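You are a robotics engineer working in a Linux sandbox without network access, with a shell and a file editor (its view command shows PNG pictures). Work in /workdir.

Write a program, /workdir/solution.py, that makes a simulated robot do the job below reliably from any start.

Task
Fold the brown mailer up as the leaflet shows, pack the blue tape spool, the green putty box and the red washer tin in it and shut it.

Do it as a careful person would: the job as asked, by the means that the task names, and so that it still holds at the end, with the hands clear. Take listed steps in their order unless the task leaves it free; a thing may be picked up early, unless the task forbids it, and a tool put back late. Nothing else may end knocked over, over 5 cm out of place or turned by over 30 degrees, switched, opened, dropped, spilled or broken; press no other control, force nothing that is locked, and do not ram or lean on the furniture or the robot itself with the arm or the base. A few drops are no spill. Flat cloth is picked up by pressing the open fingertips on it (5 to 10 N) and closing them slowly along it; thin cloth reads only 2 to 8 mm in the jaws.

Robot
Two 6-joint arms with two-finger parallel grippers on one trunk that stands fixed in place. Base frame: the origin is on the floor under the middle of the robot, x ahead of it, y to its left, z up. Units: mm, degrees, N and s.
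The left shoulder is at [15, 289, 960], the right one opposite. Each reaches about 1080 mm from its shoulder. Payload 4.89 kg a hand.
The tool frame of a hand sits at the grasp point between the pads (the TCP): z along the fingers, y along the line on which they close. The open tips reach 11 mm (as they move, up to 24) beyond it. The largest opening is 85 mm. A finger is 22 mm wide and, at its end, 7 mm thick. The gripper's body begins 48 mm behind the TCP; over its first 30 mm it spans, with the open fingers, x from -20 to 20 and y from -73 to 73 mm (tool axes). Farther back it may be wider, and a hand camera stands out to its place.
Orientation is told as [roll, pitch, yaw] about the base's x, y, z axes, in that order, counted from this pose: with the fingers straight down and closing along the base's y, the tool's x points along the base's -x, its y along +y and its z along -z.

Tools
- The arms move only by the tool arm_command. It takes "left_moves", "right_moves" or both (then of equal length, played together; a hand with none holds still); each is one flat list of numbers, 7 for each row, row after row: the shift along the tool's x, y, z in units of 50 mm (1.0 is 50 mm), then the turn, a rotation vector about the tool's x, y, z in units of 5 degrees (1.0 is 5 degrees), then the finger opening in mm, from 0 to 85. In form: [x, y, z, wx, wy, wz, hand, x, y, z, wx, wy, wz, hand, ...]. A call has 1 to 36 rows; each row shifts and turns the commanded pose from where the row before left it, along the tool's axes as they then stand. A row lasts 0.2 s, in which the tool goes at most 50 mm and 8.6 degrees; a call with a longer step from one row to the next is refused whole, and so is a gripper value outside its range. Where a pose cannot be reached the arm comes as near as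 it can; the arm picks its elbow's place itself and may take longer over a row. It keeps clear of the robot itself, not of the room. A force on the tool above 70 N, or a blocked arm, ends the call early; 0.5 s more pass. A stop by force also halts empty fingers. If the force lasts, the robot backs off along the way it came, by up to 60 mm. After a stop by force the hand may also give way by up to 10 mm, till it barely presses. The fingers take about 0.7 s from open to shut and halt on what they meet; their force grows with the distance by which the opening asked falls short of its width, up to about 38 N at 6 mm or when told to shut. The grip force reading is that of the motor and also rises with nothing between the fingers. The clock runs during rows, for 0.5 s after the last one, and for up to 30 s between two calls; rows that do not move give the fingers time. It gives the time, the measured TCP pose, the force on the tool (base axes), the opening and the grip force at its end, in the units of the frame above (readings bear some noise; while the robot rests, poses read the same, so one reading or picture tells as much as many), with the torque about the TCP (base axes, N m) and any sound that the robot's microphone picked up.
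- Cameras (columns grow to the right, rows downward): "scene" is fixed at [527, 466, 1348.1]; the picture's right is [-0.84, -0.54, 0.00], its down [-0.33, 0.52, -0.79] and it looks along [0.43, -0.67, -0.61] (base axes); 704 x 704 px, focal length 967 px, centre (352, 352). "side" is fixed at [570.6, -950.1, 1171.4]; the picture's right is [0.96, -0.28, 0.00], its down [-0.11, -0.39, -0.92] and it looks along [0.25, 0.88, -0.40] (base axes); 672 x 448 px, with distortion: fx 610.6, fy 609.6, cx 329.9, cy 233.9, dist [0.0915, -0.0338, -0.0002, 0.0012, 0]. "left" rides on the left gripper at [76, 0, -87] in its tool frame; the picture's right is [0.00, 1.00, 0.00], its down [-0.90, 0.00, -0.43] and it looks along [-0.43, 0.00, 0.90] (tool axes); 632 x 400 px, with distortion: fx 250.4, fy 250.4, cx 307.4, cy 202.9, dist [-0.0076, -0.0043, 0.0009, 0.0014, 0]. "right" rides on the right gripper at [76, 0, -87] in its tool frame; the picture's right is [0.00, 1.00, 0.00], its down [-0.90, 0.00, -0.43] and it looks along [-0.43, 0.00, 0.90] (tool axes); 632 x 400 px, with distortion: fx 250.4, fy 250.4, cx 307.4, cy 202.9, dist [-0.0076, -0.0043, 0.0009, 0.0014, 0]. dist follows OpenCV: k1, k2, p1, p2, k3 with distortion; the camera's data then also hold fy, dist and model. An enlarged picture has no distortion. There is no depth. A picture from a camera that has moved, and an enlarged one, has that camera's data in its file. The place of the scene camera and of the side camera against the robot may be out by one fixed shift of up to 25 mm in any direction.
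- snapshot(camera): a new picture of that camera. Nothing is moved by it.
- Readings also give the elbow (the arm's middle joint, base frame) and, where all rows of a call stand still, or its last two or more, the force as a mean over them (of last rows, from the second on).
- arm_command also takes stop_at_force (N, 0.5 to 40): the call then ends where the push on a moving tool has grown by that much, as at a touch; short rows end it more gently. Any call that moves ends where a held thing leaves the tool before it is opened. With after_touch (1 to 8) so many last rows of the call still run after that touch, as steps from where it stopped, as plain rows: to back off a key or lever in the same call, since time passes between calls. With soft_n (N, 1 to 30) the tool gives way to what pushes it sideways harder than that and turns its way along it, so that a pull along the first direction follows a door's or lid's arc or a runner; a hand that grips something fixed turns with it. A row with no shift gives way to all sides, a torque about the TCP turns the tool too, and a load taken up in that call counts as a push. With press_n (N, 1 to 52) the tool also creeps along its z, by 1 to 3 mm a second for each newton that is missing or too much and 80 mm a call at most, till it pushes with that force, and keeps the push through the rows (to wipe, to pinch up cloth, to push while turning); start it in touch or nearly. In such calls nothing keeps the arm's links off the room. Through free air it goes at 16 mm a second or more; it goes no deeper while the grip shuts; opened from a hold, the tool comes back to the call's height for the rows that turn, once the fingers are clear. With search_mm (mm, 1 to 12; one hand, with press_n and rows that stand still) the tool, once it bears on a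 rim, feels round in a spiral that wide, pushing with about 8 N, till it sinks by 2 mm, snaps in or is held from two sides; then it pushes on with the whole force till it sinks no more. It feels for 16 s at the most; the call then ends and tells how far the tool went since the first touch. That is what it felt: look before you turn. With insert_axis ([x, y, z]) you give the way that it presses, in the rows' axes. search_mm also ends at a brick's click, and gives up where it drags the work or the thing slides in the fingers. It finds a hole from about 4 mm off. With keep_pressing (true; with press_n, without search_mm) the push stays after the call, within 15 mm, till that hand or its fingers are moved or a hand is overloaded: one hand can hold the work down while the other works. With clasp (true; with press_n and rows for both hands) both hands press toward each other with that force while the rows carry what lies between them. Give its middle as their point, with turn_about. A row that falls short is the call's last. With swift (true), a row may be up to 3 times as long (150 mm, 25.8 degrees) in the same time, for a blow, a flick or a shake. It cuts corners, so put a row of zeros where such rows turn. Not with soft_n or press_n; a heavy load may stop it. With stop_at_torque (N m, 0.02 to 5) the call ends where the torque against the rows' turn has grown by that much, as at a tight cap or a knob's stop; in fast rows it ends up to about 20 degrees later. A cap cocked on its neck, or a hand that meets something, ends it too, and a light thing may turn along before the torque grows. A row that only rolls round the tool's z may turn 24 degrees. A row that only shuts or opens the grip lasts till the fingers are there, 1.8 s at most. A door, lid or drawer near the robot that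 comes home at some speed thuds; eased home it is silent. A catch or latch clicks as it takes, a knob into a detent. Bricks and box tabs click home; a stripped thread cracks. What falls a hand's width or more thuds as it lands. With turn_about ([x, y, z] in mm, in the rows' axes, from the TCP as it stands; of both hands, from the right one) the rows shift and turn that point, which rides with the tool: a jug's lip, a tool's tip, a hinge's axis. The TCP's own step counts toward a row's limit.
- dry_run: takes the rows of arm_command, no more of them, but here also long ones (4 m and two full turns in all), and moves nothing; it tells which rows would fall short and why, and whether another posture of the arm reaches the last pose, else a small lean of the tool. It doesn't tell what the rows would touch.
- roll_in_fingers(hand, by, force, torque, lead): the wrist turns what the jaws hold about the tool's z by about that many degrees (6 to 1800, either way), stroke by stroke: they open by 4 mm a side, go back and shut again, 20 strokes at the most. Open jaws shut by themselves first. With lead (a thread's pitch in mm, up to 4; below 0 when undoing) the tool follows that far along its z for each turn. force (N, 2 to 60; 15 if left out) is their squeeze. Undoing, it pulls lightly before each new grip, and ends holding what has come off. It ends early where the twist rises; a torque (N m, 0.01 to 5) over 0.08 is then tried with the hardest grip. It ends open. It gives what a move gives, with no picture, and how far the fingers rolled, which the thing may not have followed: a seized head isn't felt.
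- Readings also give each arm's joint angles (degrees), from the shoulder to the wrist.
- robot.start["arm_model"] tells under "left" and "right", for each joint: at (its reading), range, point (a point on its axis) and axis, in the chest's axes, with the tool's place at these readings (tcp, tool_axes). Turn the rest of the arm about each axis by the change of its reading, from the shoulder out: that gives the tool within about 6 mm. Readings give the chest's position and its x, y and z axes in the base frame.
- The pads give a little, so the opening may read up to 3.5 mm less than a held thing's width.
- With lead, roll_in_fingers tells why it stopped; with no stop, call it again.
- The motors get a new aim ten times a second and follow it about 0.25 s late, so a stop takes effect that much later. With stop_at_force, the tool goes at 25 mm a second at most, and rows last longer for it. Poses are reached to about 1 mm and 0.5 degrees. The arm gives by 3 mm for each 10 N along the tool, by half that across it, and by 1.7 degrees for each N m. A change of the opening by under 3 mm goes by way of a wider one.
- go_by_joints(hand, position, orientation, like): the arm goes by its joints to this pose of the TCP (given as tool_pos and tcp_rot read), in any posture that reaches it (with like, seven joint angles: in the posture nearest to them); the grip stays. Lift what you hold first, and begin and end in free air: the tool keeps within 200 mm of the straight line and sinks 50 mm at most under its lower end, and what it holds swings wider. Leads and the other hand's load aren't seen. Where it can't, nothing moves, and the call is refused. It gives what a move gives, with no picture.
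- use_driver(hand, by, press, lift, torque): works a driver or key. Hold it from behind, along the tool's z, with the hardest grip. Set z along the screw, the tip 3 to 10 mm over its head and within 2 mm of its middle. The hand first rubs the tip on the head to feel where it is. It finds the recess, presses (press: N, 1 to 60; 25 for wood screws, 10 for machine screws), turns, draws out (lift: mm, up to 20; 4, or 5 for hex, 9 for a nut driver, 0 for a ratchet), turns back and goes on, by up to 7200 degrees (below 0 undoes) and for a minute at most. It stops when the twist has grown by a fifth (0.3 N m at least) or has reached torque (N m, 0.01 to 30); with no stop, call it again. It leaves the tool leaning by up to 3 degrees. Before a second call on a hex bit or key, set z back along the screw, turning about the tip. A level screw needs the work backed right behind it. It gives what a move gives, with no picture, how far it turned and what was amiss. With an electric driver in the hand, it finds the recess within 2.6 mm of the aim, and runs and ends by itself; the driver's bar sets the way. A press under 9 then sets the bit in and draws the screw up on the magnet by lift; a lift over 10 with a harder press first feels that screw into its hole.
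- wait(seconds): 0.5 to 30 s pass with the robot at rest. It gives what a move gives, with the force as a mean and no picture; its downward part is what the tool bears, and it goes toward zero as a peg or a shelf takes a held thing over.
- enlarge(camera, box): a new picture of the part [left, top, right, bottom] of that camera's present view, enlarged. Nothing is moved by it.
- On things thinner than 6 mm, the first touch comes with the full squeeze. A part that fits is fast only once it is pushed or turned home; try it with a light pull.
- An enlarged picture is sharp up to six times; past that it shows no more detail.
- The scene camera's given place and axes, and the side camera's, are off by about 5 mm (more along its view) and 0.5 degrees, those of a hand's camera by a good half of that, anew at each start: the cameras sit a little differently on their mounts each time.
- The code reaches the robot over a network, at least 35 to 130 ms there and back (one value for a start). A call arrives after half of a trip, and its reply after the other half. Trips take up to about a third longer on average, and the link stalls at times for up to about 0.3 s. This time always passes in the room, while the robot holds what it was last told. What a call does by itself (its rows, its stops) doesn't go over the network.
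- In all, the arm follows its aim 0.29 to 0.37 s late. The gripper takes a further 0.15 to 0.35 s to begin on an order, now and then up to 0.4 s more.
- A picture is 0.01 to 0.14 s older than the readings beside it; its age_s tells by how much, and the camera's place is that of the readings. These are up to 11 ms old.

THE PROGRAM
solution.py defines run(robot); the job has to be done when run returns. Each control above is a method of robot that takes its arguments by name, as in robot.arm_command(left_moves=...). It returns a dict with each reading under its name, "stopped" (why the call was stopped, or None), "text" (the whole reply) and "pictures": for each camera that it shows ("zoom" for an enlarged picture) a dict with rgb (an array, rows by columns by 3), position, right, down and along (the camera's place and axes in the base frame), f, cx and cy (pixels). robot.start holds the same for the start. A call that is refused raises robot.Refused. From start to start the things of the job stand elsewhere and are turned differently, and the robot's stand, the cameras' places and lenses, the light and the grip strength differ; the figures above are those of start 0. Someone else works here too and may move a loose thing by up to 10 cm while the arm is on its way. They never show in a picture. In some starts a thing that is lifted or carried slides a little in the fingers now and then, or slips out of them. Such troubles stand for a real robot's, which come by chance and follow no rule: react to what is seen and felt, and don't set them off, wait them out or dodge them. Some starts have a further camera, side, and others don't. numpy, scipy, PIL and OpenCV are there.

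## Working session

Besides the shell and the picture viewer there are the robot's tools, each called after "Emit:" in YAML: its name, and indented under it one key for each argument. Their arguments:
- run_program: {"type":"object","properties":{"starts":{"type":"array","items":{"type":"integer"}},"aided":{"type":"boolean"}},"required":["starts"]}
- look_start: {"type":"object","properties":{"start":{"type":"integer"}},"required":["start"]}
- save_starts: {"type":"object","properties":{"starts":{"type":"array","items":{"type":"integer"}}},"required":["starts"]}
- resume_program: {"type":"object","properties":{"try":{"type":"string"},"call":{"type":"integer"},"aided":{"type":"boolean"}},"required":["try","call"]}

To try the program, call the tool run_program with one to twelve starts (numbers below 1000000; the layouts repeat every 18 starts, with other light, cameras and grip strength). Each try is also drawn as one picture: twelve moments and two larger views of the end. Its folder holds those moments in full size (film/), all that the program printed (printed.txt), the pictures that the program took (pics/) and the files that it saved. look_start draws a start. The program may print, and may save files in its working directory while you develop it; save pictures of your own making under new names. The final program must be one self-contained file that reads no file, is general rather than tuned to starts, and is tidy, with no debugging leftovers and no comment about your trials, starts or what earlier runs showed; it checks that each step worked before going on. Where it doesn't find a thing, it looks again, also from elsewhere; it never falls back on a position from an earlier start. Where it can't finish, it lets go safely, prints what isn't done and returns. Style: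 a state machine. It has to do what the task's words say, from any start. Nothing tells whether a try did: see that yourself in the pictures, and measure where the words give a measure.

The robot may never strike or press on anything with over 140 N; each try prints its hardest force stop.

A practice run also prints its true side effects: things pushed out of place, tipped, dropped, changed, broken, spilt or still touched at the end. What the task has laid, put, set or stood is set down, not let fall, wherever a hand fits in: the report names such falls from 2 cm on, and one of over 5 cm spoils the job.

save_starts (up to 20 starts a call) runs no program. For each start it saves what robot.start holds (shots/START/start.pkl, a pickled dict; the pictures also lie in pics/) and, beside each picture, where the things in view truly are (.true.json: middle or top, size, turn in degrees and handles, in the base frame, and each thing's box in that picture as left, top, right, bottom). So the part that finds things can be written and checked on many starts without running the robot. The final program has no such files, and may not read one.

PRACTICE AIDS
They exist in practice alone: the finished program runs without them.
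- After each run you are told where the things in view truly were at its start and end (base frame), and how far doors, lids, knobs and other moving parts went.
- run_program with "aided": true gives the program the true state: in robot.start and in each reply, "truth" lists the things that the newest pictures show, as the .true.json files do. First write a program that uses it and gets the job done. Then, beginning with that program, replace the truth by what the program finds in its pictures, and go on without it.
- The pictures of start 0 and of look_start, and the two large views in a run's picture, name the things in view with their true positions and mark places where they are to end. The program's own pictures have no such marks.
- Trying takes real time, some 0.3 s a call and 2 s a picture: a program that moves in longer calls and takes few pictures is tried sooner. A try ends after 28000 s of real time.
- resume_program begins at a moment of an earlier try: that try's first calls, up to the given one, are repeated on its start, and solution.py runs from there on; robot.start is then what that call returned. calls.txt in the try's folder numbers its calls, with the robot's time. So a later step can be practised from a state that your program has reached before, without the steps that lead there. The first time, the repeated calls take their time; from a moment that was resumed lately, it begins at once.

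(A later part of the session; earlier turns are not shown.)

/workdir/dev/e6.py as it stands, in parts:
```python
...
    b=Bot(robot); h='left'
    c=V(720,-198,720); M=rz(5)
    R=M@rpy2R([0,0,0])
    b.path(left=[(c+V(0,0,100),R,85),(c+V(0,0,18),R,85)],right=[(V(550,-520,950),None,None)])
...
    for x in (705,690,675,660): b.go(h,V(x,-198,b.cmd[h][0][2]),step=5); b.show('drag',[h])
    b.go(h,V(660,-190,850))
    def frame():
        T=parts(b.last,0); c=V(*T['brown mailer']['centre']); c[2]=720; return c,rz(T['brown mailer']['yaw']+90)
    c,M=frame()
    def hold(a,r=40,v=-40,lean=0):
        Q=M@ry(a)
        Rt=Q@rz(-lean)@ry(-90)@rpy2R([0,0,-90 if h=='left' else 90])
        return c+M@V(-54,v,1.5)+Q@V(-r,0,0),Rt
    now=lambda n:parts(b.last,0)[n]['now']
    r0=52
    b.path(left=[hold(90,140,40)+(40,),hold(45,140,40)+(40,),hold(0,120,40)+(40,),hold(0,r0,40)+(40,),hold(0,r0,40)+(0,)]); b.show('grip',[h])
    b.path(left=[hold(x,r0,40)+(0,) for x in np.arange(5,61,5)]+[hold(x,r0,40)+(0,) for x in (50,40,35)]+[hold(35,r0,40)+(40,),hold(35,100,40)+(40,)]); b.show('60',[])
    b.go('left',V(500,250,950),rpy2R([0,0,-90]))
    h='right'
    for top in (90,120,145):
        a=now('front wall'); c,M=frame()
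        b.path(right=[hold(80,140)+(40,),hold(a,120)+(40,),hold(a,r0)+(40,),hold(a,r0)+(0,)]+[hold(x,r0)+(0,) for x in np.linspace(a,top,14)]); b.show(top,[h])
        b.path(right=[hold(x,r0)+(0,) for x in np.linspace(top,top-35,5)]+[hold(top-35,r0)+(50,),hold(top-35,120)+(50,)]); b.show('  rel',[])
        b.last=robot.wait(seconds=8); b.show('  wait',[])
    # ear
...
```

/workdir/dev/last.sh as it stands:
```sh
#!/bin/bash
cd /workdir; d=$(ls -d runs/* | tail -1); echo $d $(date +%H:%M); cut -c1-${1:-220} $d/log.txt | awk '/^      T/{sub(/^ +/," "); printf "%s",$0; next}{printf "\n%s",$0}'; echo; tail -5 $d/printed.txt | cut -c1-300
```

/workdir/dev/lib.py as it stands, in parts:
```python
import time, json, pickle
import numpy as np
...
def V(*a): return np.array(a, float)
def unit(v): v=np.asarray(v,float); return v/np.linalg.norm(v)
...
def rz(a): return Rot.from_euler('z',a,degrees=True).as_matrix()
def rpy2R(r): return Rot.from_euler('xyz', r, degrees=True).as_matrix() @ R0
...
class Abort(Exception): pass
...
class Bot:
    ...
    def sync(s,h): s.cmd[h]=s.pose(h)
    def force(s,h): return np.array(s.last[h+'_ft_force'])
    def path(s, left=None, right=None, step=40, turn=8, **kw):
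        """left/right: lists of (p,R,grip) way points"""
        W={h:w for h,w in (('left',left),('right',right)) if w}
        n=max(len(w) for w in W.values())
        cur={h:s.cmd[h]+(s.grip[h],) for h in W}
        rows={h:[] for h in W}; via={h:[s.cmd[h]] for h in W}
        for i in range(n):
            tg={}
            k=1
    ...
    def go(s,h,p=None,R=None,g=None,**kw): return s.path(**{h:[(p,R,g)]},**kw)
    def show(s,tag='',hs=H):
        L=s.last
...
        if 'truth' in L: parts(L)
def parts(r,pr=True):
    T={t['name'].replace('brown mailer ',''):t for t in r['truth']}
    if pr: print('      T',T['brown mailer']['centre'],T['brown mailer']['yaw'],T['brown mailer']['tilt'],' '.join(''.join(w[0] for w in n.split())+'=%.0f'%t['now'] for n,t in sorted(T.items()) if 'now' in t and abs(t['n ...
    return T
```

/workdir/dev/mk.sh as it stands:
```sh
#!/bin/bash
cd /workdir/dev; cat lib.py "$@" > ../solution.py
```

```bash
cd /workdir; dev/last.sh 400
```

```text
runs/013_start0 18:46

press t 5.0 l: [719.8, -199.2, 733.4] [0.0, -0.2, 4.8] F[-3.3, 3.4, 9.3] w85.6 T [720.0, -198.0, 721.0] -85.0 0 
drag t 6.2 l: [706.4, -197.5, 733.3] [-0.3, -0.3, 4.9] F[3.6, 1.2, 6.9] w86.2 T [708.0, -198.0, 721.0] -85.0 0 
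drag t 7.5 l: [692.1, -196.7, 733.0] [-0.3, -0.4, 4.9] F[3.4, -0.6, 8.9] w86.4 T [695.0, -199.0, 721.0] -85.0 0 
drag t 8.8 l: [677.3, -197.8, 732.0] [-0.3, -0.3, 4.9] F[3.8, 0.7, 8.1] w87.2 T [681.0, -199.0, 721.0] -85.0 0 
drag t 10.1 l: [662.1, -198.7, 731.7] [-0.2, -0.3, 4.9] F[3.4, 0.9, 7.5] w87.2 T [668.0, -201.0, 721.0] -85.0 0 
STOP stopped in row 3 (left hand): the held thing left the tool; the commanded pose is now the measured one
 t 11.2 l: [661.0, -196.0, 758.5] [-0.1, -0.2, 4.9] F[0.0, -0.2, 0.4] w85.4 r: [550.2, -518.9, 948.4] [0.1, 0.1, 0.0] F[0.3, 0.0, -0.4] w85.2 T [667.0, -200.0, 721.0] -85.0 0 
ABORT
```

```bash
cd /workdir/dev; python3 - <<'E'
s=open('lib.py').read()
a=s.index("    def path("); b=s.index("    def go(")
s=s[:a]+'''    def dense(s,W,step,turn):
        cur={h:s.cmd[h]+(s.grip[h],) for h in W}; out=[]
        for i in range(max(len(w) for w in W.values())):
            tg={}; k=1
            for h,w in W.items():
                p,R,g=w[min(i,len(w)-1)]
                tg[h]=(cur[h][0] if p is None else np.array(p,float),cur[h][1] if R is None else R,cur[h][2] if g is None else g)
                k=max(k,int(np.ceil(np.linalg.norm(tg[h][0]-cur[h][0])/step)),int(np.ceil(np.degrees(Rot.from_matrix(cur[h][1].T@tg[h][1]).magnitude())/turn)))
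            for j in range(1,k+1):
                f=j/k; out.append({h:(cur[h][0]+f*(tg[h][0]-cur[h][0]),cur[h][1]@Rot.from_rotvec(f*Rot.from_matrix(cur[h][1].T@tg[h][1]).as_rotvec()).as_matrix(),cur[h][2]+f*(tg[h][2]-cur[h][2])) for h in W})
            cur=tg
        return out
    def path(s, left=None, right=None, step=40, turn=8, **kw):
        W={h:w for h,w in (('left',left),('right',right)) if w}
        todo=s.dense(W,step,turn)
        while todo:
            part=todo[:36]; args={}; via={h:[s.cmd[h]]+[d[h][:2] for d in part] for h in W}
            for h in W:
                args[h+'_moves']=[float(x) for (p0,Ra),d in zip(via[h],part) for x in (*(Ra.T@(d[h][0]-p0)/50),*(np.degrees(Rot.from_matrix(Ra.T@d[h][1]).as_rotvec())/5),d[h][2])]
            s.last=s.r.arm_command(**args,**kw); why=s.last['stopped']
            if why:
                m=re.search(r'row (\\d+)',why); i=int(m.group(1)) if m else len(part)
                for h in W:
                    s.sync(h); s.grip[h]=part[i-1][h][2]
                    if "row's line" in why:
                        pa,pb=via[h][i-1][0],via[h][i][0]; d=pb-pa
                        s.cmd[h]=(pa+unit(d)*(unit(d)@(s.cmd[h][0]-pa)),via[h][i][1]) if np.linalg.norm(d)>1e-6 else via[h][i]
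                if 'left the tool' in why:
                    print('(left the tool)',why); todo=s.dense({h:[d[h] for d in todo[i-1:]] for h in W},49,8.5); continue
                if 'stop_at_force' in kw: return s.last
                print('STOP',why); s.show(); raise Abort()
            sh=[l for l in s.last['text'].split('\\n') if 'short by' in l]
            if sh: print('SHORT',sh); s.show(); raise Abort()
            for h in W: s.cmd[h]=part[-1][h][:2]; s.grip[h]=part[-1][h][2]
            todo=todo[36:]
        return s.last
'''+s[b:]
s=s.replace("import time, json, pickle","import time, json, pickle, re")
open('lib.py','w').write(s)
s=open('e6.py').read()
s=s.replace("for x in (705,690,675,660): b.go(h,V(x,-198,b.cmd[h][0][2]),step=5); b.show('drag',[h])","b.go(h,V(678,-170,b.cmd[h][0][2]),rpy2R([0,0,0]),step=5); b.show('drag',[h])")
s=s.replace("(660,-190,850)","(678,-170,850)").replace("arange(5,61,5)","arange(5,76,5)").replace("(50,40,35)]+[hold(35,r0,40)+(40,),hold(35,100,40)+(40,)]); b.show('60'","(65,55,45)]+[hold(45,r0,40)+(40,),hold(45,100,40)+(40,)]); b.show('75'")
open('e6.py','w').write(s)
E
./mk.sh e6.py
```

```text
(no output)
```

Emit:
run_program:
  starts: [0]
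  aided: true

```text
start 0: the program ran to its end; ended at 118 s after 32 calls; force stops 0; side effects: kit box front is still touched; picture: runs/014_start0/film.png
truly, at the start (base frame, mm): brown mailer middle [720.0, -198.0, 721.0], turned -85.0 degrees; blue tape spool middle [920.0, 23.0, 728.0], turned -78.0 degrees; brown mailer inside top [724.0, -198.0, 723.0], turned -85.0 degrees; green putty box middle [873.0, -464.0, 729.0], turned 18.0 degrees; red washer tin middle [1035.0, 33.0, 728.0], turned 89.0 degrees; brown mailer right front ear middle [648.0, -319.0, 721.0], turned to -0.0 degrees (shut 90.0, open 0.0); brown mailer right inner wall middle [736.0, -384.0, 721.0], turned to 0.0 degrees (shut 90.0, open 0.0); brown mailer right wall top middle [733.0, -353.0, 721.0], turned to 0.0 degrees (shut 90.0, open 0.0); brown mailer right outer wall middle [731.0, -320.0, 721.0], turned to -0.0 degrees (shut 90.0, open 0.0); brown mailer left inner wall middle [704.0, -13.0, 721.0], turned to 0.0 degrees (shut 90.0, open 0.0); brown mailer front wall middle [638.0, -206.0, 721.0], turned to -0.0 degrees (shut 90.0, open 0.0); brown mailer left front ear middle [629.0, -92.0, 721.0], turned to -0.0 degrees (shut 90.0, open 0.0); brown mailer left wall top middle [707.0, -44.0, 721.0], turned to 0.0 degrees (shut 90.0, open 0.0); brown mailer left outer wall middle [709.0, -76.0, 721.0], turned to -0.0 degrees (shut 90.0, open 0.0); brown mailer right back ear middle [811.0, -305.0, 721.0], turned to 0.0 degrees (shut 90.0, open 0.0); yellow screen middle [787.0, 305.0, 741.0], turned -90.0 degrees
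truly, at the end (base frame, mm): brown mailer middle [702.0, -188.0, 722.0], turned -87.0 degrees; blue tape spool middle [920.0, 23.0, 728.0], turned -78.0 degrees; brown mailer inside top [706.0, -188.0, 723.0], turned -87.0 degrees; green putty box middle [873.0, -464.0, 729.0], turned 18.0 degrees; red washer tin middle [1035.0, 33.0, 728.0], turned 89.0 degrees; brown mailer front wall middle [648.0, -191.0, 750.0], turned to 90.0 degrees (shut 90.0, open 0.0); brown mailer left front ear middle [641.0, -78.0, 749.0], turned to -1.1 degrees (shut 90.0, open 0.0); brown mailer right front ear middle [677.0, -282.0, 749.0], turned to 83.9 degrees (shut 90.0, open 0.0); brown mailer right outer wall middle [709.0, -310.0, 722.0], turned to 0.1 degrees (shut 90.0, open 0.0); brown mailer right wall top middle [711.0, -342.0, 722.0], turned to -0.0 degrees (shut 90.0, open 0.0); brown mailer left outer wall middle [695.0, -66.0, 722.0], turned to 0.0 degrees (shut 90.0, open 0.0); brown mailer right inner wall middle [713.0, -374.0, 722.0], turned to -0.0 degrees (shut 90.0, open 0.0); brown mailer left wall top middle [693.0, -33.0, 722.0], turned to 0.0 degrees (shut 90.0, open 0.0); brown mailer left inner wall middle [692.0, -2.0, 722.0], turned to 0.0 degrees (shut 90.0, open 0.0); brown mailer left back ear middle [777.0, -70.0, 722.0], turned to 0.3 degrees (shut 90.0, open 0.0); brown mailer back wall middle [785.0, -183.0, 722.0], turned to 0.1 degrees (shut 90.0, open 0.0)
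truly, parts that move: brown mailer right front ear turns from 90 (shut) to 0 (open) degrees: -0 at the start, -6.2 to 153.2 on the way, 83.9 at the end; brown mailer right inner wall turns from 90 (shut) to 0 (open) degrees: 0 at the start, 0 to 0 on the way, -0 at the end; brown mailer right wall top turns from 90 (shut) to 0 (open) degrees: 0 at the start, 0 to 0 on the way, -0 at the end; brown mailer right outer wall turns from 90 (shut) to 0 (open) degrees: -0 at the start, -0 to 0.2 on the way, 0.1 at the end; brown mailer left inner wall turns from 90 (shut) to 0 (open) degrees: 0 at the start, 0 to 0 on the way, 0 at the end; brown mailer front wall turns from 90 (shut) to 0 (open) degrees: -0 at the start, -1.9 to 141.4 on the way, 90 at the end; brown mailer left front ear turns from 90 (shut) to 0 (open) degrees: -0 at the start, -6.2 to 0.3 on the way, -1.1 at the end; brown mailer left wall top turns from 90 (shut) to 0 (open) degrees: 0 at the start, 0 to 0 on the way, 0 at the end
```

```bash
cd /workdir; dev/last.sh 400
```

```text
runs/014_start0 18:53

press t 5.0 l: [719.9, -199.6, 733.5] [0.0, -0.1, 4.8] F[-2.3, 2.5, 8.9] w85.6 T [720.0, -199.0, 721.0] -85.0 0 
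drag t 7.9 l: [679.6, -170.7, 732.9] [-0.6, -0.3, 0.3] F[2.8, -1.5, 7.6] w86.0 T [686.0, -183.0, 721.0] -88.0 0 
grip t 16.1 l: [579.2, -145.4, 720.1] [91.2, -0.2, -87.6] F[0.7, 1.2, 14.3] w2.8 T [686.0, -183.0, 722.0] -88.0 0 fw=-2
75 t 22.1 T [687.0, -184.0, 722.0] -88.0 0 fw=33
90 t 33.7 r: [634.0, -226.4, 774.2] [-0.3, -0.1, 92.1] F[0.4, -0.1, 4.2] w3.0 T [687.0, -184.0, 721.0] -88.0 0 fw=89
  rel t 37.9 T [687.0, -184.0, 722.0] -88.0 0 fw=44
  wait t 46.5 T [687.0, -184.0, 722.0] -88.0 0 fw=44
120 t 53.4 r: [660.4, -226.2, 768.2] [30.0, 0.1, 92.1] F[-0.3, 0.0, 5.8] w2.9 T [686.0, -187.0, 721.0] -88.0 0 fw=120
  rel t 57.1 T [691.0, -187.0, 722.0] -88.0 0 fw=61
  wait t 65.7 T [691.0, -187.0, 722.0] -88.0 0 fw=61
145 t 71.5 r: [682.6, -228.5, 754.4] [53.8, 0.0, 92.0] F[-2.2, -1.5, 9.0] w3.7 T [695.0, -188.0, 722.0] -88.0 1 bw=1 fw=141 lfe=-6 rfe=-6
  rel t 75.5 T [702.0, -187.0, 722.0] -87.0 0 fw=73 lfe=-1 rfe=-1
  wait t 84.0 T [702.0, -187.0, 722.0] -87.0 0 fw=73 lfe=-1 rfe=-1
hold t 92.4 l: [644.8, -135.1, 761.3] [-0.2, -25.1, -86.6] F[-0.3, -0.4, 1.0] w2.7 T [702.0, -188.0, 722.0] -87.0 0 fw=90 lfe=-1 rfe=-1
45 t 97.5 r: [671.2, -323.9, 762.3] [25.0, -0.2, 3.0] F[-1.3, -0.1, -0.3] w0.0 T [703.0, -187.0, 722.0] -86.0 0 fw=90 lfe=-1 rfe=40
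  rel t 98.8 T [702.0, -188.0, 722.0] -87.0 0 fw=90 lfe=-1 rfe=19
90 t 102.5 r: [689.9, -301.4, 762.4] [25.0, -0.2, 3.0] F[-0.2, -1.0, -0.4] w0.0 T [703.0, -188.0, 722.0] -86.0 0 fw=90 lfe=-1 rfe=84
  rel t 104.4 T [702.0, -188.0, 722.0] -87.0 0 fw=90 lfe=-1 rfe=44
120 t 108.4 r: [688.9, -280.5, 762.8] [25.0, -0.2, 3.0] F[-0.2, -1.8, -0.4] w0.0 T [702.0, -188.0, 722.0] -87.0 0 fw=90 lfe=-1 rfe=121
  rel t 110.5 T [702.0, -188.0, 722.0] -87.0 0 fw=90 lfe=-1 rfe=65
150 t 115.0 r: [680.2, -263.5, 762.9] [25.0, -0.2, 3.0] F[0.8, 0.0, -0.4] w0.0 T [702.0, -188.0, 722.0] -87.0 0 fw=90 lfe=-1 rfe=153
  rel t 117.5 T [702.0, -188.0, 722.0] -87.0 0 fw=90 lfe=-1 rfe=84
```

```bash
cd /workdir/dev; cat ../runs/014_start0/calls.txt | tr '\n' ';'; cat > e7.py <<'E'
def main(robot):
    b=Bot(robot)
    def frame():
        T=parts(b.last,0); c=V(*T['brown mailer']['centre']); c[2]=720; return c,rz(T['brown mailer']['yaw']+90)
    c,M=frame()
    def tcp(tip,R,t=24): return c+M@V(*tip)-t*R[:,2]
    b.path(right=[(b.cmd['right'][0]+V(0,0,40),None,None),(V(560,-280,900),rpy2R([0,-30,0]),0)])
    RL=M@rpy2R([-25,0,0])@rz(-90)
    b.path(left=[(tcp((0,180,150),RL,11),RL,70),(tcp((0,180,8),RL,15),RL,70)])
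    b.go('left',tcp((0,180,-5),RL,15),stop_at_force=4); b.go('left',b.cmd['left'][0]+V(0,0,-9)); b.show('pin',['left'])
    R=M@rpy2R([0,-20,0])
    def at(a,r=42):
        t=np.radians(a); corner=V(-54-r*np.cos(t)-1.5*np.sin(t),0,1.5+r*np.sin(t)-1.5*np.cos(t))
        # leading corner up to 160, then the lower one
        return c+M@corner-24*R[:,2]+11*R[:,0],R,0
    p,_,_=at(55); b.path(right=[(p+V(-20,0,50),R,0),at(55)])
    for top in (150,160,168,175):
        b.path(right=[at(x) for x in np.linspace(60,top,15)]); b.last=robot.wait(seconds=0.6); b.show(top,['right'])
        b.path(right=[at(x) for x in np.linspace(top,60,8)]); b.last=robot.wait(seconds=2); b.show('  rel',[])
E
./mk.sh e7.py
```

```text
1 3.3 s arm_command;2 5.0 s arm_command;3 7.9 s arm_command;4 9.2 s arm_command;5 16.1 s arm_command;6 22.1 s arm_command;7 25.0 s arm_command;8 33.7 s arm_command;9 37.9 s arm_command;10 46.5 s wait;11 53.4 s arm_command;12 57.1 s arm_command;13 65.7 s wait;14 71.5 s arm_command;15 75.5 s arm_command;16 84.0 s wait;17 87.1 s arm_command;18 92.4 s arm_command;19 94.5 s arm_command;20 96.0 s arm_command;21 97.5 s wait;22 98.8 s arm_command;23 100.9 s arm_command;24 102.5 s wait;25 104.4 s arm_command;26 106.8 s arm_command;27 108.4 s wait;28 110.5 s arm_command;29 113.4 s arm_command;30 115.0 s wait;31 117.5 s arm_command;32 117.6 s enlarge;
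```

```bash
cd /workdir; ls; ls dev runs; cat dev/lib.py; cat dev/e7.py
```

```text
dev
m.png
m_scene.png
pics
runs
shots
solution.py
start0
dev:
e1.py
e2.py
e3.py
e4.py
e5.py
e6.py
e7.py
last.sh
lib.py
mk.sh
model.py
mont.py
rect.py
t1.py

runs:
002_start0
003_start0
004_start11
005_start11
006_start11
007_start11
008_start0
009_start0
010_start0
011_start0
012_start0
013_start0
014_start0
import time, json, pickle, re
import numpy as np
from scipy.spatial.transform import Rotation as Rot
np.set_printoptions(precision=1, suppress=True, linewidth=200)
_log=open('log.txt','a')
def print(*a): _log.write(' '.join(str(x) for x in a)+'\n'); _log.flush()
R0 = np.diag([-1.0, 1.0, -1.0])
def V(*a): return np.array(a, float)
def unit(v): v=np.asarray(v,float); return v/np.linalg.norm(v)
def rx(a): return Rot.from_euler('x',a,degrees=True).as_matrix()
def ry(a): return Rot.from_euler('y',a,degrees=True).as_matrix()
def rz(a): return Rot.from_euler('z',a,degrees=True).as_matrix()
def rpy2R(r): return Rot.from_euler('xyz', r, degrees=True).as_matrix() @ R0
def R2rpy(R): return Rot.from_matrix(R @ R0).as_euler('xyz', degrees=True)
H=('left','right')
class Abort(Exception): pass
def run(robot):
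    try: main(robot)
    except Abort: print('ABORT')
class Bot:
    def __init__(s, robot):
        s.r=robot; s.last=robot.start; s.cmd={}; s.grip={}
        for h in H:
            s.sync(h); s.grip[h]=min(85,max(0,s.last[h+'_width']))
            if s.grip[h]<4: s.grip[h]=0
    def pose(s,h): return np.array(s.last[h+'_tool_pos'],float), rpy2R(s.last[h+'_tcp_rot'])
    def sync(s,h): s.cmd[h]=s.pose(h)
    def force(s,h): return np.array(s.last[h+'_ft_force'])
    def dense(s,W,step,turn):
        cur={h:s.cmd[h]+(s.grip[h],) for h in W}; out=[]
        for i in range(max(len(w) for w in W.values())):
            tg={}; k=1
            for h,w in W.items():
                p,R,g=w[min(i,len(w)-1)]
                tg[h]=(cur[h][0] if p is None else np.array(p,float),cur[h][1] if R is None else R,cur[h][2] if g is None else g)
                k=max(k,int(np.ceil(np.linalg.norm(tg[h][0]-cur[h][0])/step)),int(np.ceil(np.degrees(Rot.from_matrix(cur[h][1].T@tg[h][1]).magnitude())/turn)))
            for j in range(1,k+1):
                f=j/k; out.append({h:(cur[h][0]+f*(tg[h][0]-cur[h][0]),cur[h][1]@Rot.from_rotvec(f*Rot.from_matrix(cur[h][1].T@tg[h][1]).as_rotvec()).as_matrix(),cur[h][2]+f*(tg[h][2]-cur[h][2])) for h in W})
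            cur=tg
        return out
    def path(s, left=None, right=None, step=40, turn=8, **kw):
        W={h:w for h,w in (('left',left),('right',right)) if w}
        todo=s.dense(W,step,turn)
        while todo:
            part=todo[:36]; args={}; via={h:[s.cmd[h]]+[d[h][:2] for d in part] for h in W}
            for h in W:
                args[h+'_moves']=[float(x) for (p0,Ra),d in zip(via[h],part) for x in (*(Ra.T@(d[h][0]-p0)/50),*(np.degrees(Rot.from_matrix(Ra.T@d[h][1]).as_rotvec())/5),d[h][2])]
            s.last=s.r.arm_command(**args,**kw); why=s.last['stopped']
            if why:
                m=re.search(r'row (\d+)',why); i=int(m.group(1)) if m else len(part)
                for h in W:
                    s.sync(h); s.grip[h]=part[i-1][h][2]
                    if "row's line" in why:
                        pa,pb=via[h][i-1][0],via[h][i][0]; d=pb-pa
                        s.cmd[h]=(pa+unit(d)*(unit(d)@(s.cmd[h][0]-pa)),via[h][i][1]) if np.linalg.norm(d)>1e-6 else via[h][i]
                if 'left the tool' in why:
                    print('(left the tool)',why); todo=s.dense({h:[d[h] for d in todo[i-1:]] for h in W},49,8.5); continue
                if 'stop_at_force' in kw: return s.last
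                print('STOP',why); s.show(); raise Abort()
            sh=[l for l in s.last['text'].split('\n') if 'short by' in l]
            if sh: print('SHORT',sh); s.show(); raise Abort()
            for h in W: s.cmd[h]=part[-1][h][:2]; s.grip[h]=part[-1][h][2]
            todo=todo[36:]
        return s.last
    def go(s,h,p=None,R=None,g=None,**kw): return s.path(**{h:[(p,R,g)]},**kw)
    def show(s,tag='',hs=H):
        L=s.last
        print(tag,'t',L['t'],*[f"{h[0]}: {L[h+'_tool_pos']} {L[h+'_tcp_rot']} F{L[h+'_ft_force']} w{L[h+'_width']}" for h in hs], *[l for l in L['text'].split('\n') if 'sound' in l or 'short' in l])
        if 'truth' in L: parts(L)
def parts(r,pr=True):
    T={t['name'].replace('brown mailer ',''):t for t in r['truth']}
    if pr: print('      T',T['brown mailer']['centre'],T['brown mailer']['yaw'],T['brown mailer']['tilt'],' '.join(''.join(w[0] for w in n.split())+'=%.0f'%t['now'] for n,t in sorted(T.items()) if 'now' in t and abs(t['now'])>=1))
    return T
def main(robot):
    b=Bot(robot)
    def frame():
        T=parts(b.last,0); c=V(*T['brown mailer']['centre']); c[2]=720; return c,rz(T['brown mailer']['yaw']+90)
    c,M=frame()
    def tcp(tip,R,t=24): return c+M@V(*tip)-t*R[:,2]
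    b.path(right=[(b.cmd['right'][0]+V(0,0,40),None,None),(V(560,-280,900),rpy2R([0,-30,0]),0)])
    RL=M@rpy2R([-25,0,0])@rz(-90)
    b.path(left=[(tcp((0,180,150),RL,11),RL,70),(tcp((0,180,8),RL,15),RL,70)])
    b.go('left',tcp((0,180,-5),RL,15),stop_at_force=4); b.go('left',b.cmd['left'][0]+V(0,0,-9)); b.show('pin',['left'])
    R=M@rpy2R([0,-20,0])
    def at(a,r=42):
        t=np.radians(a); corner=V(-54-r*np.cos(t)-1.5*np.sin(t),0,1.5+r*np.sin(t)-1.5*np.cos(t))
        # leading corner up to 160, then the lower one
        return c+M@corner-24*R[:,2]+11*R[:,0],R,0
    p,_,_=at(55); b.path(right=[(p+V(-20,0,50),R,0),at(55)])
    for top in (150,160,168,175):
        b.path(right=[at(x) for x in np.linspace(60,top,15)]); b.last=robot.wait(seconds=0.6); b.show(top,['right'])
        b.path(right=[at(x) for x in np.linspace(top,60,8)]); b.last=robot.wait(seconds=2); b.show('  rel',[])
```

```bash
cd /workdir; cat dev/model.py; cat dev/e6.py; cat dev/rect.py; cat dev/mont.py; cat dev/last.sh; cat dev/mk.sh 2>/dev/null || cat mk.sh
```

```text
"""offline model: arms, hands, card"""
import pickle, numpy as np, cv2
from scipy.spatial.transform import Rotation as Rot
np.set_printoptions(precision=1, suppress=True, linewidth=200)
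R0 = np.diag([-1.0, 1.0, -1.0])
def V(*a): return np.array(a, float)
def unit(v): v=np.asarray(v,float); return v/np.linalg.norm(v)
def axr(a,d):
    t=np.radians(d); K=np.array([[0,-a[2],a[1]],[a[2],0,-a[0]],[-a[1],a[0],0]]); return np.eye(3)+np.sin(t)*K+(1-np.cos(t))*K@K
def rx(a): return axr((1,0,0),a)
def ry(a): return axr((0,1,0),a)
def rz(a): return axr((0,0,1),a)
def rpy2R(r): return rz(r[2])@ry(r[1])@rx(r[0])@R0
def R2rpy(R): return Rot.from_matrix(R @ R0).as_euler('xyz', degrees=True)
ST=pickle.load(open('/workdir/shots/0/start.pkl','rb'))
class Arm:
    def __init__(s,h):
        m=ST['arm_model'][h]; I=[0,1,3,4,5,6]; s.h=h
        s.q0=np.array(m['at'])[I]; s.rng=np.array(m['range'])[I]; s.P=np.array(m['point'])[I]+V(0,0,960); s.A=np.array([unit(m['axis'][i]) for i in I])
        s.p=np.array(m['tcp'])+V(0,0,960); s.R=np.array(m['tool_axes']).T
    def fk(s,q):
        R=np.eye(3); t=np.zeros(3); P=[];A=[]
        for i in range(6):
            P.append(R@s.P[i]+t); A.append(R@s.A[i])
            Q=axr(s.A[i],q[i]-s.q0[i]); t=t+R@(s.P[i]-Q@s.P[i]); R=R@Q
        return R@s.p+t,R@s.R,np.array(P),np.array(A)
    def ik(s,p,R,q=None):
        q=(s.q0 if q is None else q).copy()
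        for it in range(100):
            pc,Rc,P,A=s.fk(q); e=np.r_[p-pc,200*Rot.from_matrix(R@Rc.T).as_rotvec()]
            if np.linalg.norm(e)<0.05: break
            J=np.vstack([np.cross(A,pc-P).T,200*A.T]); dq=np.degrees(np.linalg.solve(J.T@J+25*np.eye(6),J.T@e))
            dq*=min(1,12/np.abs(dq).max()); q=np.clip(q+dq,s.rng[:,0],s.rng[:,1])
        return q,np.linalg.norm(e)
    def caps(s,q):
        p,R,P,A=s.fk(q); z=R[:,2]
        w3=p-242*z; a2=A[1]*np.sign(A[1]@(P[1]-P[0]))
        d5=unit(w3-P[4]); a4=unit(P[4]-P[3])
        sh=P[1]; el_f=P[2]; el=el_f+a2*((sh-el_f)@a2)
        return [(sh,el,55),(el+a2*10,el_f-a2*0,58),(el_f,P[3],42),(P[3]-a4*20,P[3]+a4*60,41),(P[4]-d5*20,P[4]+d5*45,41),(P[3],P[4],40),(w3-z*20,p-135*z,41)]
ARM={h:Arm(h) for h in ('left','right')}
def tip(w): return 24.2-57*(1-np.sqrt(1-((w/2-5)/57)**2))
def prism(poly,hx,x0=0): return np.array([(x0+sx*hx,y,z) for y,z in poly for sx in (-1,1)],float)
def link(a,b,r): 
    return [tuple(np.array(c)+r*V(np.cos(t),np.sin(t))) for c in (a,b) for t in np.arange(8)*np.pi/4]
def hand_parts(w):
    t=tip(w); y=w/2; out={}
    k=np.interp(w,[0,40,85],[0,1,2]); dr=V(np.interp(w,[0,40,85],[57,62,64]),np.interp(w,[0,40,85],[-65,-75,-90]))
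    for s,n in ((1,'+'),(-1,'-')):
        m=lambda P:[(s*a,b) for a,b in P]
        out['pad'+n]=prism(m([(y,t),(y+7,t),(y+7,t-38),(y,t-38)]),11)
        out['fol'+n]=prism(m([(y+6,t-7),(y+11,t-7),(y+13,t-11),(y+13,t-40),(y+6,t-40)]),8)
        out['elb'+n]=prism(m(link((y+7,t-43.5),(y+25,t-51),6)),13.5)
        out['cpl'+n]=prism(m(link((y+25,t-51),dr,6)),13.5)
        out['spr'+n]=prism(m(link((y+7,t-43.5),(13,-79),6)),18)
        out['drv'+n]=prism(m(link((31,-86),dr,7)),6)
    out['palm']=prism([(-22,-49),(22,-49),(43,-85),(37,-101),(-37,-101),(-43,-85)],15)
    out['body']=np.array([(38*np.cos(a),38*np.sin(a),z) for a in np.arange(12)*np.pi/6 for z in (-100,-175)])
    out['box']=prism([(-20,-84),(20,-84),(20,-123),(-20,-123)],12,-42)
    out['cam']=np.array([(x,yy,z) for x,z in ((65,-94),(86,-84),(99,-108),(78,-118)) for yy in (-13,13)],float)
    out['stalk']=np.array([(x,yy,z) for x,z in ((38,-128),(38,-117),(70,-104),(74,-113)) for yy in (-5,5)],float)
    return out
from scipy.spatial import ConvexHull
from functools import lru_cache
@lru_cache(None)
def hand_hulls(w):
    out={}
    for n,P in hand_parts(w).items():
        Hh=ConvexHull(P); E=np.unique(np.round(Hh.equations,5),axis=0); pts=[P]
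        for sx in Hh.simplices:
            for i,j in ((0,1),(1,2),(0,2)):
                a,b=P[sx[i]],P[sx[j]]; k=int(np.linalg.norm(a-b)/8)
                if k: pts.append(a+(b-a)*np.linspace(0,1,k+2)[1:-1,None])
        out[n]=(P,E,np.unique(np.round(np.vstack(pts),1),axis=0))
    return out
def hand_dist(p,R,w,pts,skip=()):
    L=(pts-p)@R; res={}
    for n,(P,E,S) in hand_hulls(int(round(w))).items():
        if n[:3] in skip: continue
        res[n]=(L@E[:,:3].T+E[:,3]).max(1).min()
    return res
def hand_pts(p,R,w): return np.vstack([S for P,E,S in hand_hulls(int(round(w))).values()])@R.T+p
def seg_pts(a,b): return a+(b-a)*np.linspace(0,1,int(np.linalg.norm(b-a)/15)+2)[:,None]
# card: name: parent, pivot (u,v), axis, outline
def mir(P,su=1,sv=1): return [(su*u,sv*v) for u,v in P]
EAR=[(57.5,90),(109.5,90),(108.5,116),(94,140),(60,140),(57.5,137)]
WING=[(114,82.4),(115,92),(125,108),(140,122),(158,131),(194,131),(210,82.4)]
CARD={'base':(None,None,None,[(-54,-93.4),(54,-93.4),(54,93.4),(-54,93.4)]),
 'fw':('base',(-54,0),(0,1,0),[(-54,-90),(-54,90),(-111.5,90),(-111.5,-90)]),
 'bw':('base',(54,0),(0,-1,0),[(54,-90),(54,90),(111.3,90),(111.3,-90)]),
 'l':('bw',(111.3,0),(0,-1,0),[(111.3,-82.4),(111.3,82.4),(216.3,82.4),(216.3,-82.4)]),
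 'tf':('l',(216.3,0),(0,-1,0),[(216.3,-77.5),(216.3,77.5),(250,77.5),(262,72),(268,60),(268,-60),(262,-72),(250,-77.5)])}
for s,n in ((1,'l'),(-1,'r')):
    ax=(s,0,0)
    CARD[n+'fe']=('fw',(0,s*90),ax,mir(EAR,-1,s)); CARD[n+'be']=('bw',(0,s*90),ax,mir(EAR,1,s))
    CARD[n+'ow']=('base',(0,s*93.4),ax,mir([(-55,93.4),(55,93.4),(55,151.4),(-55,151.4)],1,s))
    CARD[n+'wt']=(n+'ow',(0,s*151.4),ax,mir([(-51.3,151.4),(51.3,151.4),(51.3,158.3),(-51.3,158.3)],1,s))
    CARD[n+'iw']=(n+'wt',(0,s*158.3),ax,mir([(-51.3,158.3),(51.3,158.3),(48,214),(37,217),(-37,217),(-48,214)],1,s))
    CARD[n+'lw']=('l',(0,s*82.4),ax,mir(WING,1,s))
def card_tf(ang):
    T={}
    for n,(par,pv,ax,P) in CARD.items():
        if par is None: T[n]=(np.eye(3),V(0,0,1.5)); continue
        R,t=T[par]; Q=axr(ax,ang.get(n,0)); c=V(*pv,0); T[n]=(R@Q,t+R@(c-Q@c))
    return T
def _samples(P):
    P=np.array(P,float); pts=[seg for i in range(len(P)) for seg in P[i]+(P[(i+1)%len(P)]-P[i])*np.linspace(0,1,int(np.linalg.norm(P[(i+1)%len(P)]-P[i])/3)+2)[:-1,None]]
    for u in np.arange(P[:,0].min(),P[:,0].max(),6):
        for v in np.arange(P[:,1].min(),P[:,1].max(),6):
            if cv2.pointPolygonTest(P.astype(np.float32),(float(u),float(v)),False)>0: pts.append((u,v))
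    return np.c_[np.array(pts),np.zeros(len(pts))]
CS={n:_samples(c[3]) for n,c in CARD.items()}
def card_pts(ang,c=V(0,0,0),M=np.eye(3)): return {n:(CS[n]@R.T+t)@M.T+c for n,(R,t) in card_tf(ang).items()}
def clearance(hands,ang,c,M=np.eye(3),lim=8,qs=None,edge=None):
    """hands: {h:(p,R,w)} world.  returns list of (dist,what)"""
    out=[]; C=card_pts(ang,c,M); caps={}; qs={} if qs is None else qs
    for h,(p,R,w) in hands.items():
        q,e=ARM[h].ik(p,R,qs.get(h)); qs[h]=q; caps[h]=ARM[h].caps(q)
        if e>1: out.append((-e,h[0]+' REACH '+str(np.round(q))))
        for n,P in C.items():
            d=hand_dist(p,R,w,P); k=min(d,key=d.get)
            if d[k]-1.5<lim: out.append((d[k]-1.5,f'{h[0]}.{k}/{n}'))
            dd=min(np.linalg.norm(P[::5,None]-seg_pts(a,b),axis=2).min()-r for a,b,r in caps[h][2:])
            if dd<lim+10: out.append((dd,f'{h[0]}.arm/{n}'))
        for n,(P,E,S) in hand_hulls(int(round(w))).items():
            W=S@R.T+p
            if edge is not None: W=W[W[:,0]>edge]
            if len(W) and W[:,2].min()-720<lim and n[:3]!='pad': out.append((W[:,2].min()-720,f'{h[0]}.{n}/table'))
        for a,b,r in caps[h]:
            W=seg_pts(a,b); W=W[W[:,0]+r>(edge or 0)]
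            if len(W) and W[:,2].min()-r-720<lim+10: out.append((W[:,2].min()-r-720,f'{h[0]}.arm/table'))
    if len(hands)==2:
        l,r=hands['left'],hands['right']
        d=hand_dist(*l,hand_pts(*r)); k=min(d,key=d.get); dm=d[k]; wh='hand/hand '+k
        for h,o in (('left',r),('right',l)):
            for a,b,rr in caps[h]:
                x=min(hand_dist(*o,seg_pts(a,b)).values())-rr
                if x<dm: dm,wh=x,h[0]+'.arm/hand'
        for a,b,ra in caps['left']:
            for a2,b2,rb in caps['right']:
                x=np.linalg.norm(seg_pts(a,b)[:,None]-seg_pts(a2,b2),axis=2).min()-ra-rb
                if x<dm: dm,wh=x,'arm/arm'
        if dm<lim+30: out.append((dm,wh))
    return sorted(out)
def fmt(o): return ' '.join(f'{w}:{d:.0f}' for d,w in o)
def draw(hands,ang,c,M=np.eye(3),views=((0,0),(90,0),(0,90),(-40,30)),S=1.0,size=400,qs=None):
    ims=[]; polys=[]
    for n,(R,t) in card_tf(ang).items(): polys.append(((np.c_[np.array(CARD[n][3]),np.zeros(len(CARD[n][3]))]@R.T+t)@M.T+c,(90,150,200),0))
    for h,(p,R,w) in hands.items():
        col=(200,120,80) if h=='left' else (90,170,90)
        for n,P in hand_parts(w).items(): polys.append((P@R.T+p,col,0))
        q,e=ARM[h].ik(p,R,(qs or {}).get(h))
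        for a,b,r in ARM[h].caps(q)[2:]: polys.append((np.array([a,b]),col,r))
    for az,el in views:
        d=rz(az)@ry(el)@V(1,0,0); r=rz(az)@V(0,-1,0); u=np.cross(r,d); im=np.full((size,size,3),255,np.uint8)
        pr=lambda P:np.int32(np.c_[(P-c-V(0,0,90))@r*S+size/2,-(P-c-V(0,0,90))@u*S+size/2])
        for P,col,rad in sorted(polys,key=lambda x:-(x[0]@d).mean()):
            o=im.copy(); Q=pr(P)
            if rad: cv2.line(o,tuple(Q[0]),tuple(Q[1]),col,int(2*rad*S)); im=cv2.addWeighted(o,.35,im,.65,0)
            else:
                Hh=cv2.convexHull(Q); cv2.fillPoly(o,[Hh],col); im=cv2.addWeighted(o,.6,im,.4,0); cv2.polylines(im,[Hh],True,(0,0,0),1)
        ims.append(im)
    return np.hstack(ims)
def main(robot):
    b=Bot(robot); h='left'
    c=V(720,-198,720); M=rz(5)
    R=M@rpy2R([0,0,0])
    b.path(left=[(c+V(0,0,100),R,85),(c+V(0,0,18),R,85)],right=[(V(550,-520,950),None,None)])
    b.last=robot.arm_command(left_moves=[0,0,0,0,0,0,85]*5,press_n=10); b.show('press',[h]); b.sync(h)
    b.go(h,V(678,-170,b.cmd[h][0][2]),rpy2R([0,0,0]),step=5); b.show('drag',[h])
    b.go(h,V(678,-170,850))
    def frame():
        T=parts(b.last,0); c=V(*T['brown mailer']['centre']); c[2]=720; return c,rz(T['brown mailer']['yaw']+90)
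    c,M=frame()
    def hold(a,r=40,v=-40,lean=0):
        Q=M@ry(a)
        Rt=Q@rz(-lean)@ry(-90)@rpy2R([0,0,-90 if h=='left' else 90])
        return c+M@V(-54,v,1.5)+Q@V(-r,0,0),Rt
    now=lambda n:parts(b.last,0)[n]['now']
    r0=52
    b.path(left=[hold(90,140,40)+(40,),hold(45,140,40)+(40,),hold(0,120,40)+(40,),hold(0,r0,40)+(40,),hold(0,r0,40)+(0,)]); b.show('grip',[h])
    b.path(left=[hold(x,r0,40)+(0,) for x in np.arange(5,76,5)]+[hold(x,r0,40)+(0,) for x in (65,55,45)]+[hold(45,r0,40)+(40,),hold(45,100,40)+(40,)]); b.show('75',[])
    b.go('left',V(500,250,950),rpy2R([0,0,-90]))
    h='right'
    for top in (90,120,145):
        a=now('front wall'); c,M=frame()
        b.path(right=[hold(80,140)+(40,),hold(a,120)+(40,),hold(a,r0)+(40,),hold(a,r0)+(0,)]+[hold(x,r0)+(0,) for x in np.linspace(a,top,14)]); b.show(top,[h])
        b.path(right=[hold(x,r0)+(0,) for x in np.linspace(top,top-35,5)]+[hold(top-35,r0)+(50,),hold(top-35,120)+(50,)]); b.show('  rel',[])
        b.last=robot.wait(seconds=8); b.show('  wait',[])
    # ear
    a=now('front wall'); c,M=frame(); h='left'
    b.go('right',V(600,-480,900),rpy2R([30,0,0]),0)
    b.path(left=[hold(a,140,55,25)+(40,),hold(a,r0-5,55,25)+(40,),hold(a,r0-5,55,25)+(0,),hold(90,r0-5,55,25)+(0,)]); b.show('hold',[h])
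    def ear(e,r=36):
        R=M@rpy2R([25,0,0]); t=np.radians(e)
        tip=V(-54,-90,22)+r*V(np.sin(t),-np.cos(t),0)-12*V(np.cos(t),np.sin(t),0)
        return c+M@tip-24*R[:,2],R,0
    p,R,g=ear(-10); b.path(right=[(p+V(0,0,80),R,0),(p,R,0)])
    for top in (45,90,120,150):
        b.path(right=[ear(x) for x in np.arange(0,top+1,15)]); b.last=robot.wait(seconds=1); b.show(top,['right'])
        b.path(right=[ear(x) for x in np.arange(top,-11,-20)]); b.show('  rel',[])
    robot.enlarge(camera='side',box=[100,100,400,400])
import json,sys,cv2,numpy as np
def load(f):
    c=json.load(open(f.replace('.png','.json'))); c={k:(np.array(v) if isinstance(v,list) else v) for k,v in c.items()}
    c['rgb']=cv2.imread(f)[:,:,::-1].copy(); return c
def project(c,P):
    d=P-c['position']; z=d@c['along']; x=(d@c['right'])/z; y=(d@c['down'])/z
    if 'dist' in c:
        k1,k2,p1,p2,k3=c['dist']; r=x*x+y*y; k=1+k1*r+k2*r*r+k3*r**3
        x,y=x*k+2*p1*x*y+p2*(r+2*x*x),y*k+p1*(r+2*y*y)+2*p2*x*y
    return np.stack([c['f']*x+c['cx'],c.get('fy',c['f'])*y+c['cy']],-1)
def rect(c,o,yaw,ur,vr,s,z=723):
    u=np.arange(ur[0],ur[1],1/s); v=np.arange(vr[0],vr[1],1/s)
    Vv,U=np.meshgrid(v,u); a=np.radians(yaw)
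    P=np.stack([o[0]+U*np.cos(a)-Vv*np.sin(a),o[1]+U*np.sin(a)+Vv*np.cos(a),U*0+z],-1)
    q=project(c,P).astype(np.float32)-0.5
    return cv2.remap(c['rgb'],q[...,0],q[...,1],cv2.INTER_CUBIC)
if __name__=='__main__':
    c=load(sys.argv[1]); s=3
    im=rect(c,(720,-198),5,(-130,290),(-240,240),s).copy()
    for u in range(-120,290,20):
        for v in range(-240,240,20): cv2.circle(im,((v+240)*s,(u+130)*s),1,(255,0,0),-1)
        cv2.putText(im,str(u),(0,(u+130)*s+4),0,0.4,(255,255,0))
    for v in range(-240,240,20): cv2.putText(im,str(v),((v+240)*s-10,12),0,0.4,(255,255,0))
    cv2.imwrite('/workdir/m.png',im[:,:,::-1])
import sys
from PIL import Image, ImageDraw
def mont(fs,cols,w,out='/workdir/m.png'):
    ims=[Image.open(f).convert('RGB') for f in fs]
    h=max(int(w*i.size[1]/i.size[0]) for i in ims)
    M=Image.new('RGB',(cols*w,h*((len(ims)+cols-1)//cols)))
    for k,(f,i) in enumerate(zip(fs,ims)):
        j=i.resize((w,int(w*i.size[1]/i.size[0])),Image.LANCZOS)
        ImageDraw.Draw(j).text((3,3),f.split('/')[-1],fill=(255,255,0))
        M.paste(j,((k%cols)*w,(k//cols)*h))
    M.save(out)
if __name__=='__main__': mont(sys.argv[3:],int(sys.argv[1]),int(sys.argv[2]))
#!/bin/bash
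cd /workdir; d=$(ls -d runs/* | tail -1); echo $d $(date +%H:%M); cut -c1-${1:-220} $d/log.txt | awk '/^      T/{sub(/^ +/," "); printf "%s",$0; next}{printf "\n%s",$0}'; echo; tail -5 $d/printed.txt | cut -c1-300
#!/bin/bash
cd /workdir/dev; cat lib.py "$@" > ../solution.py
```

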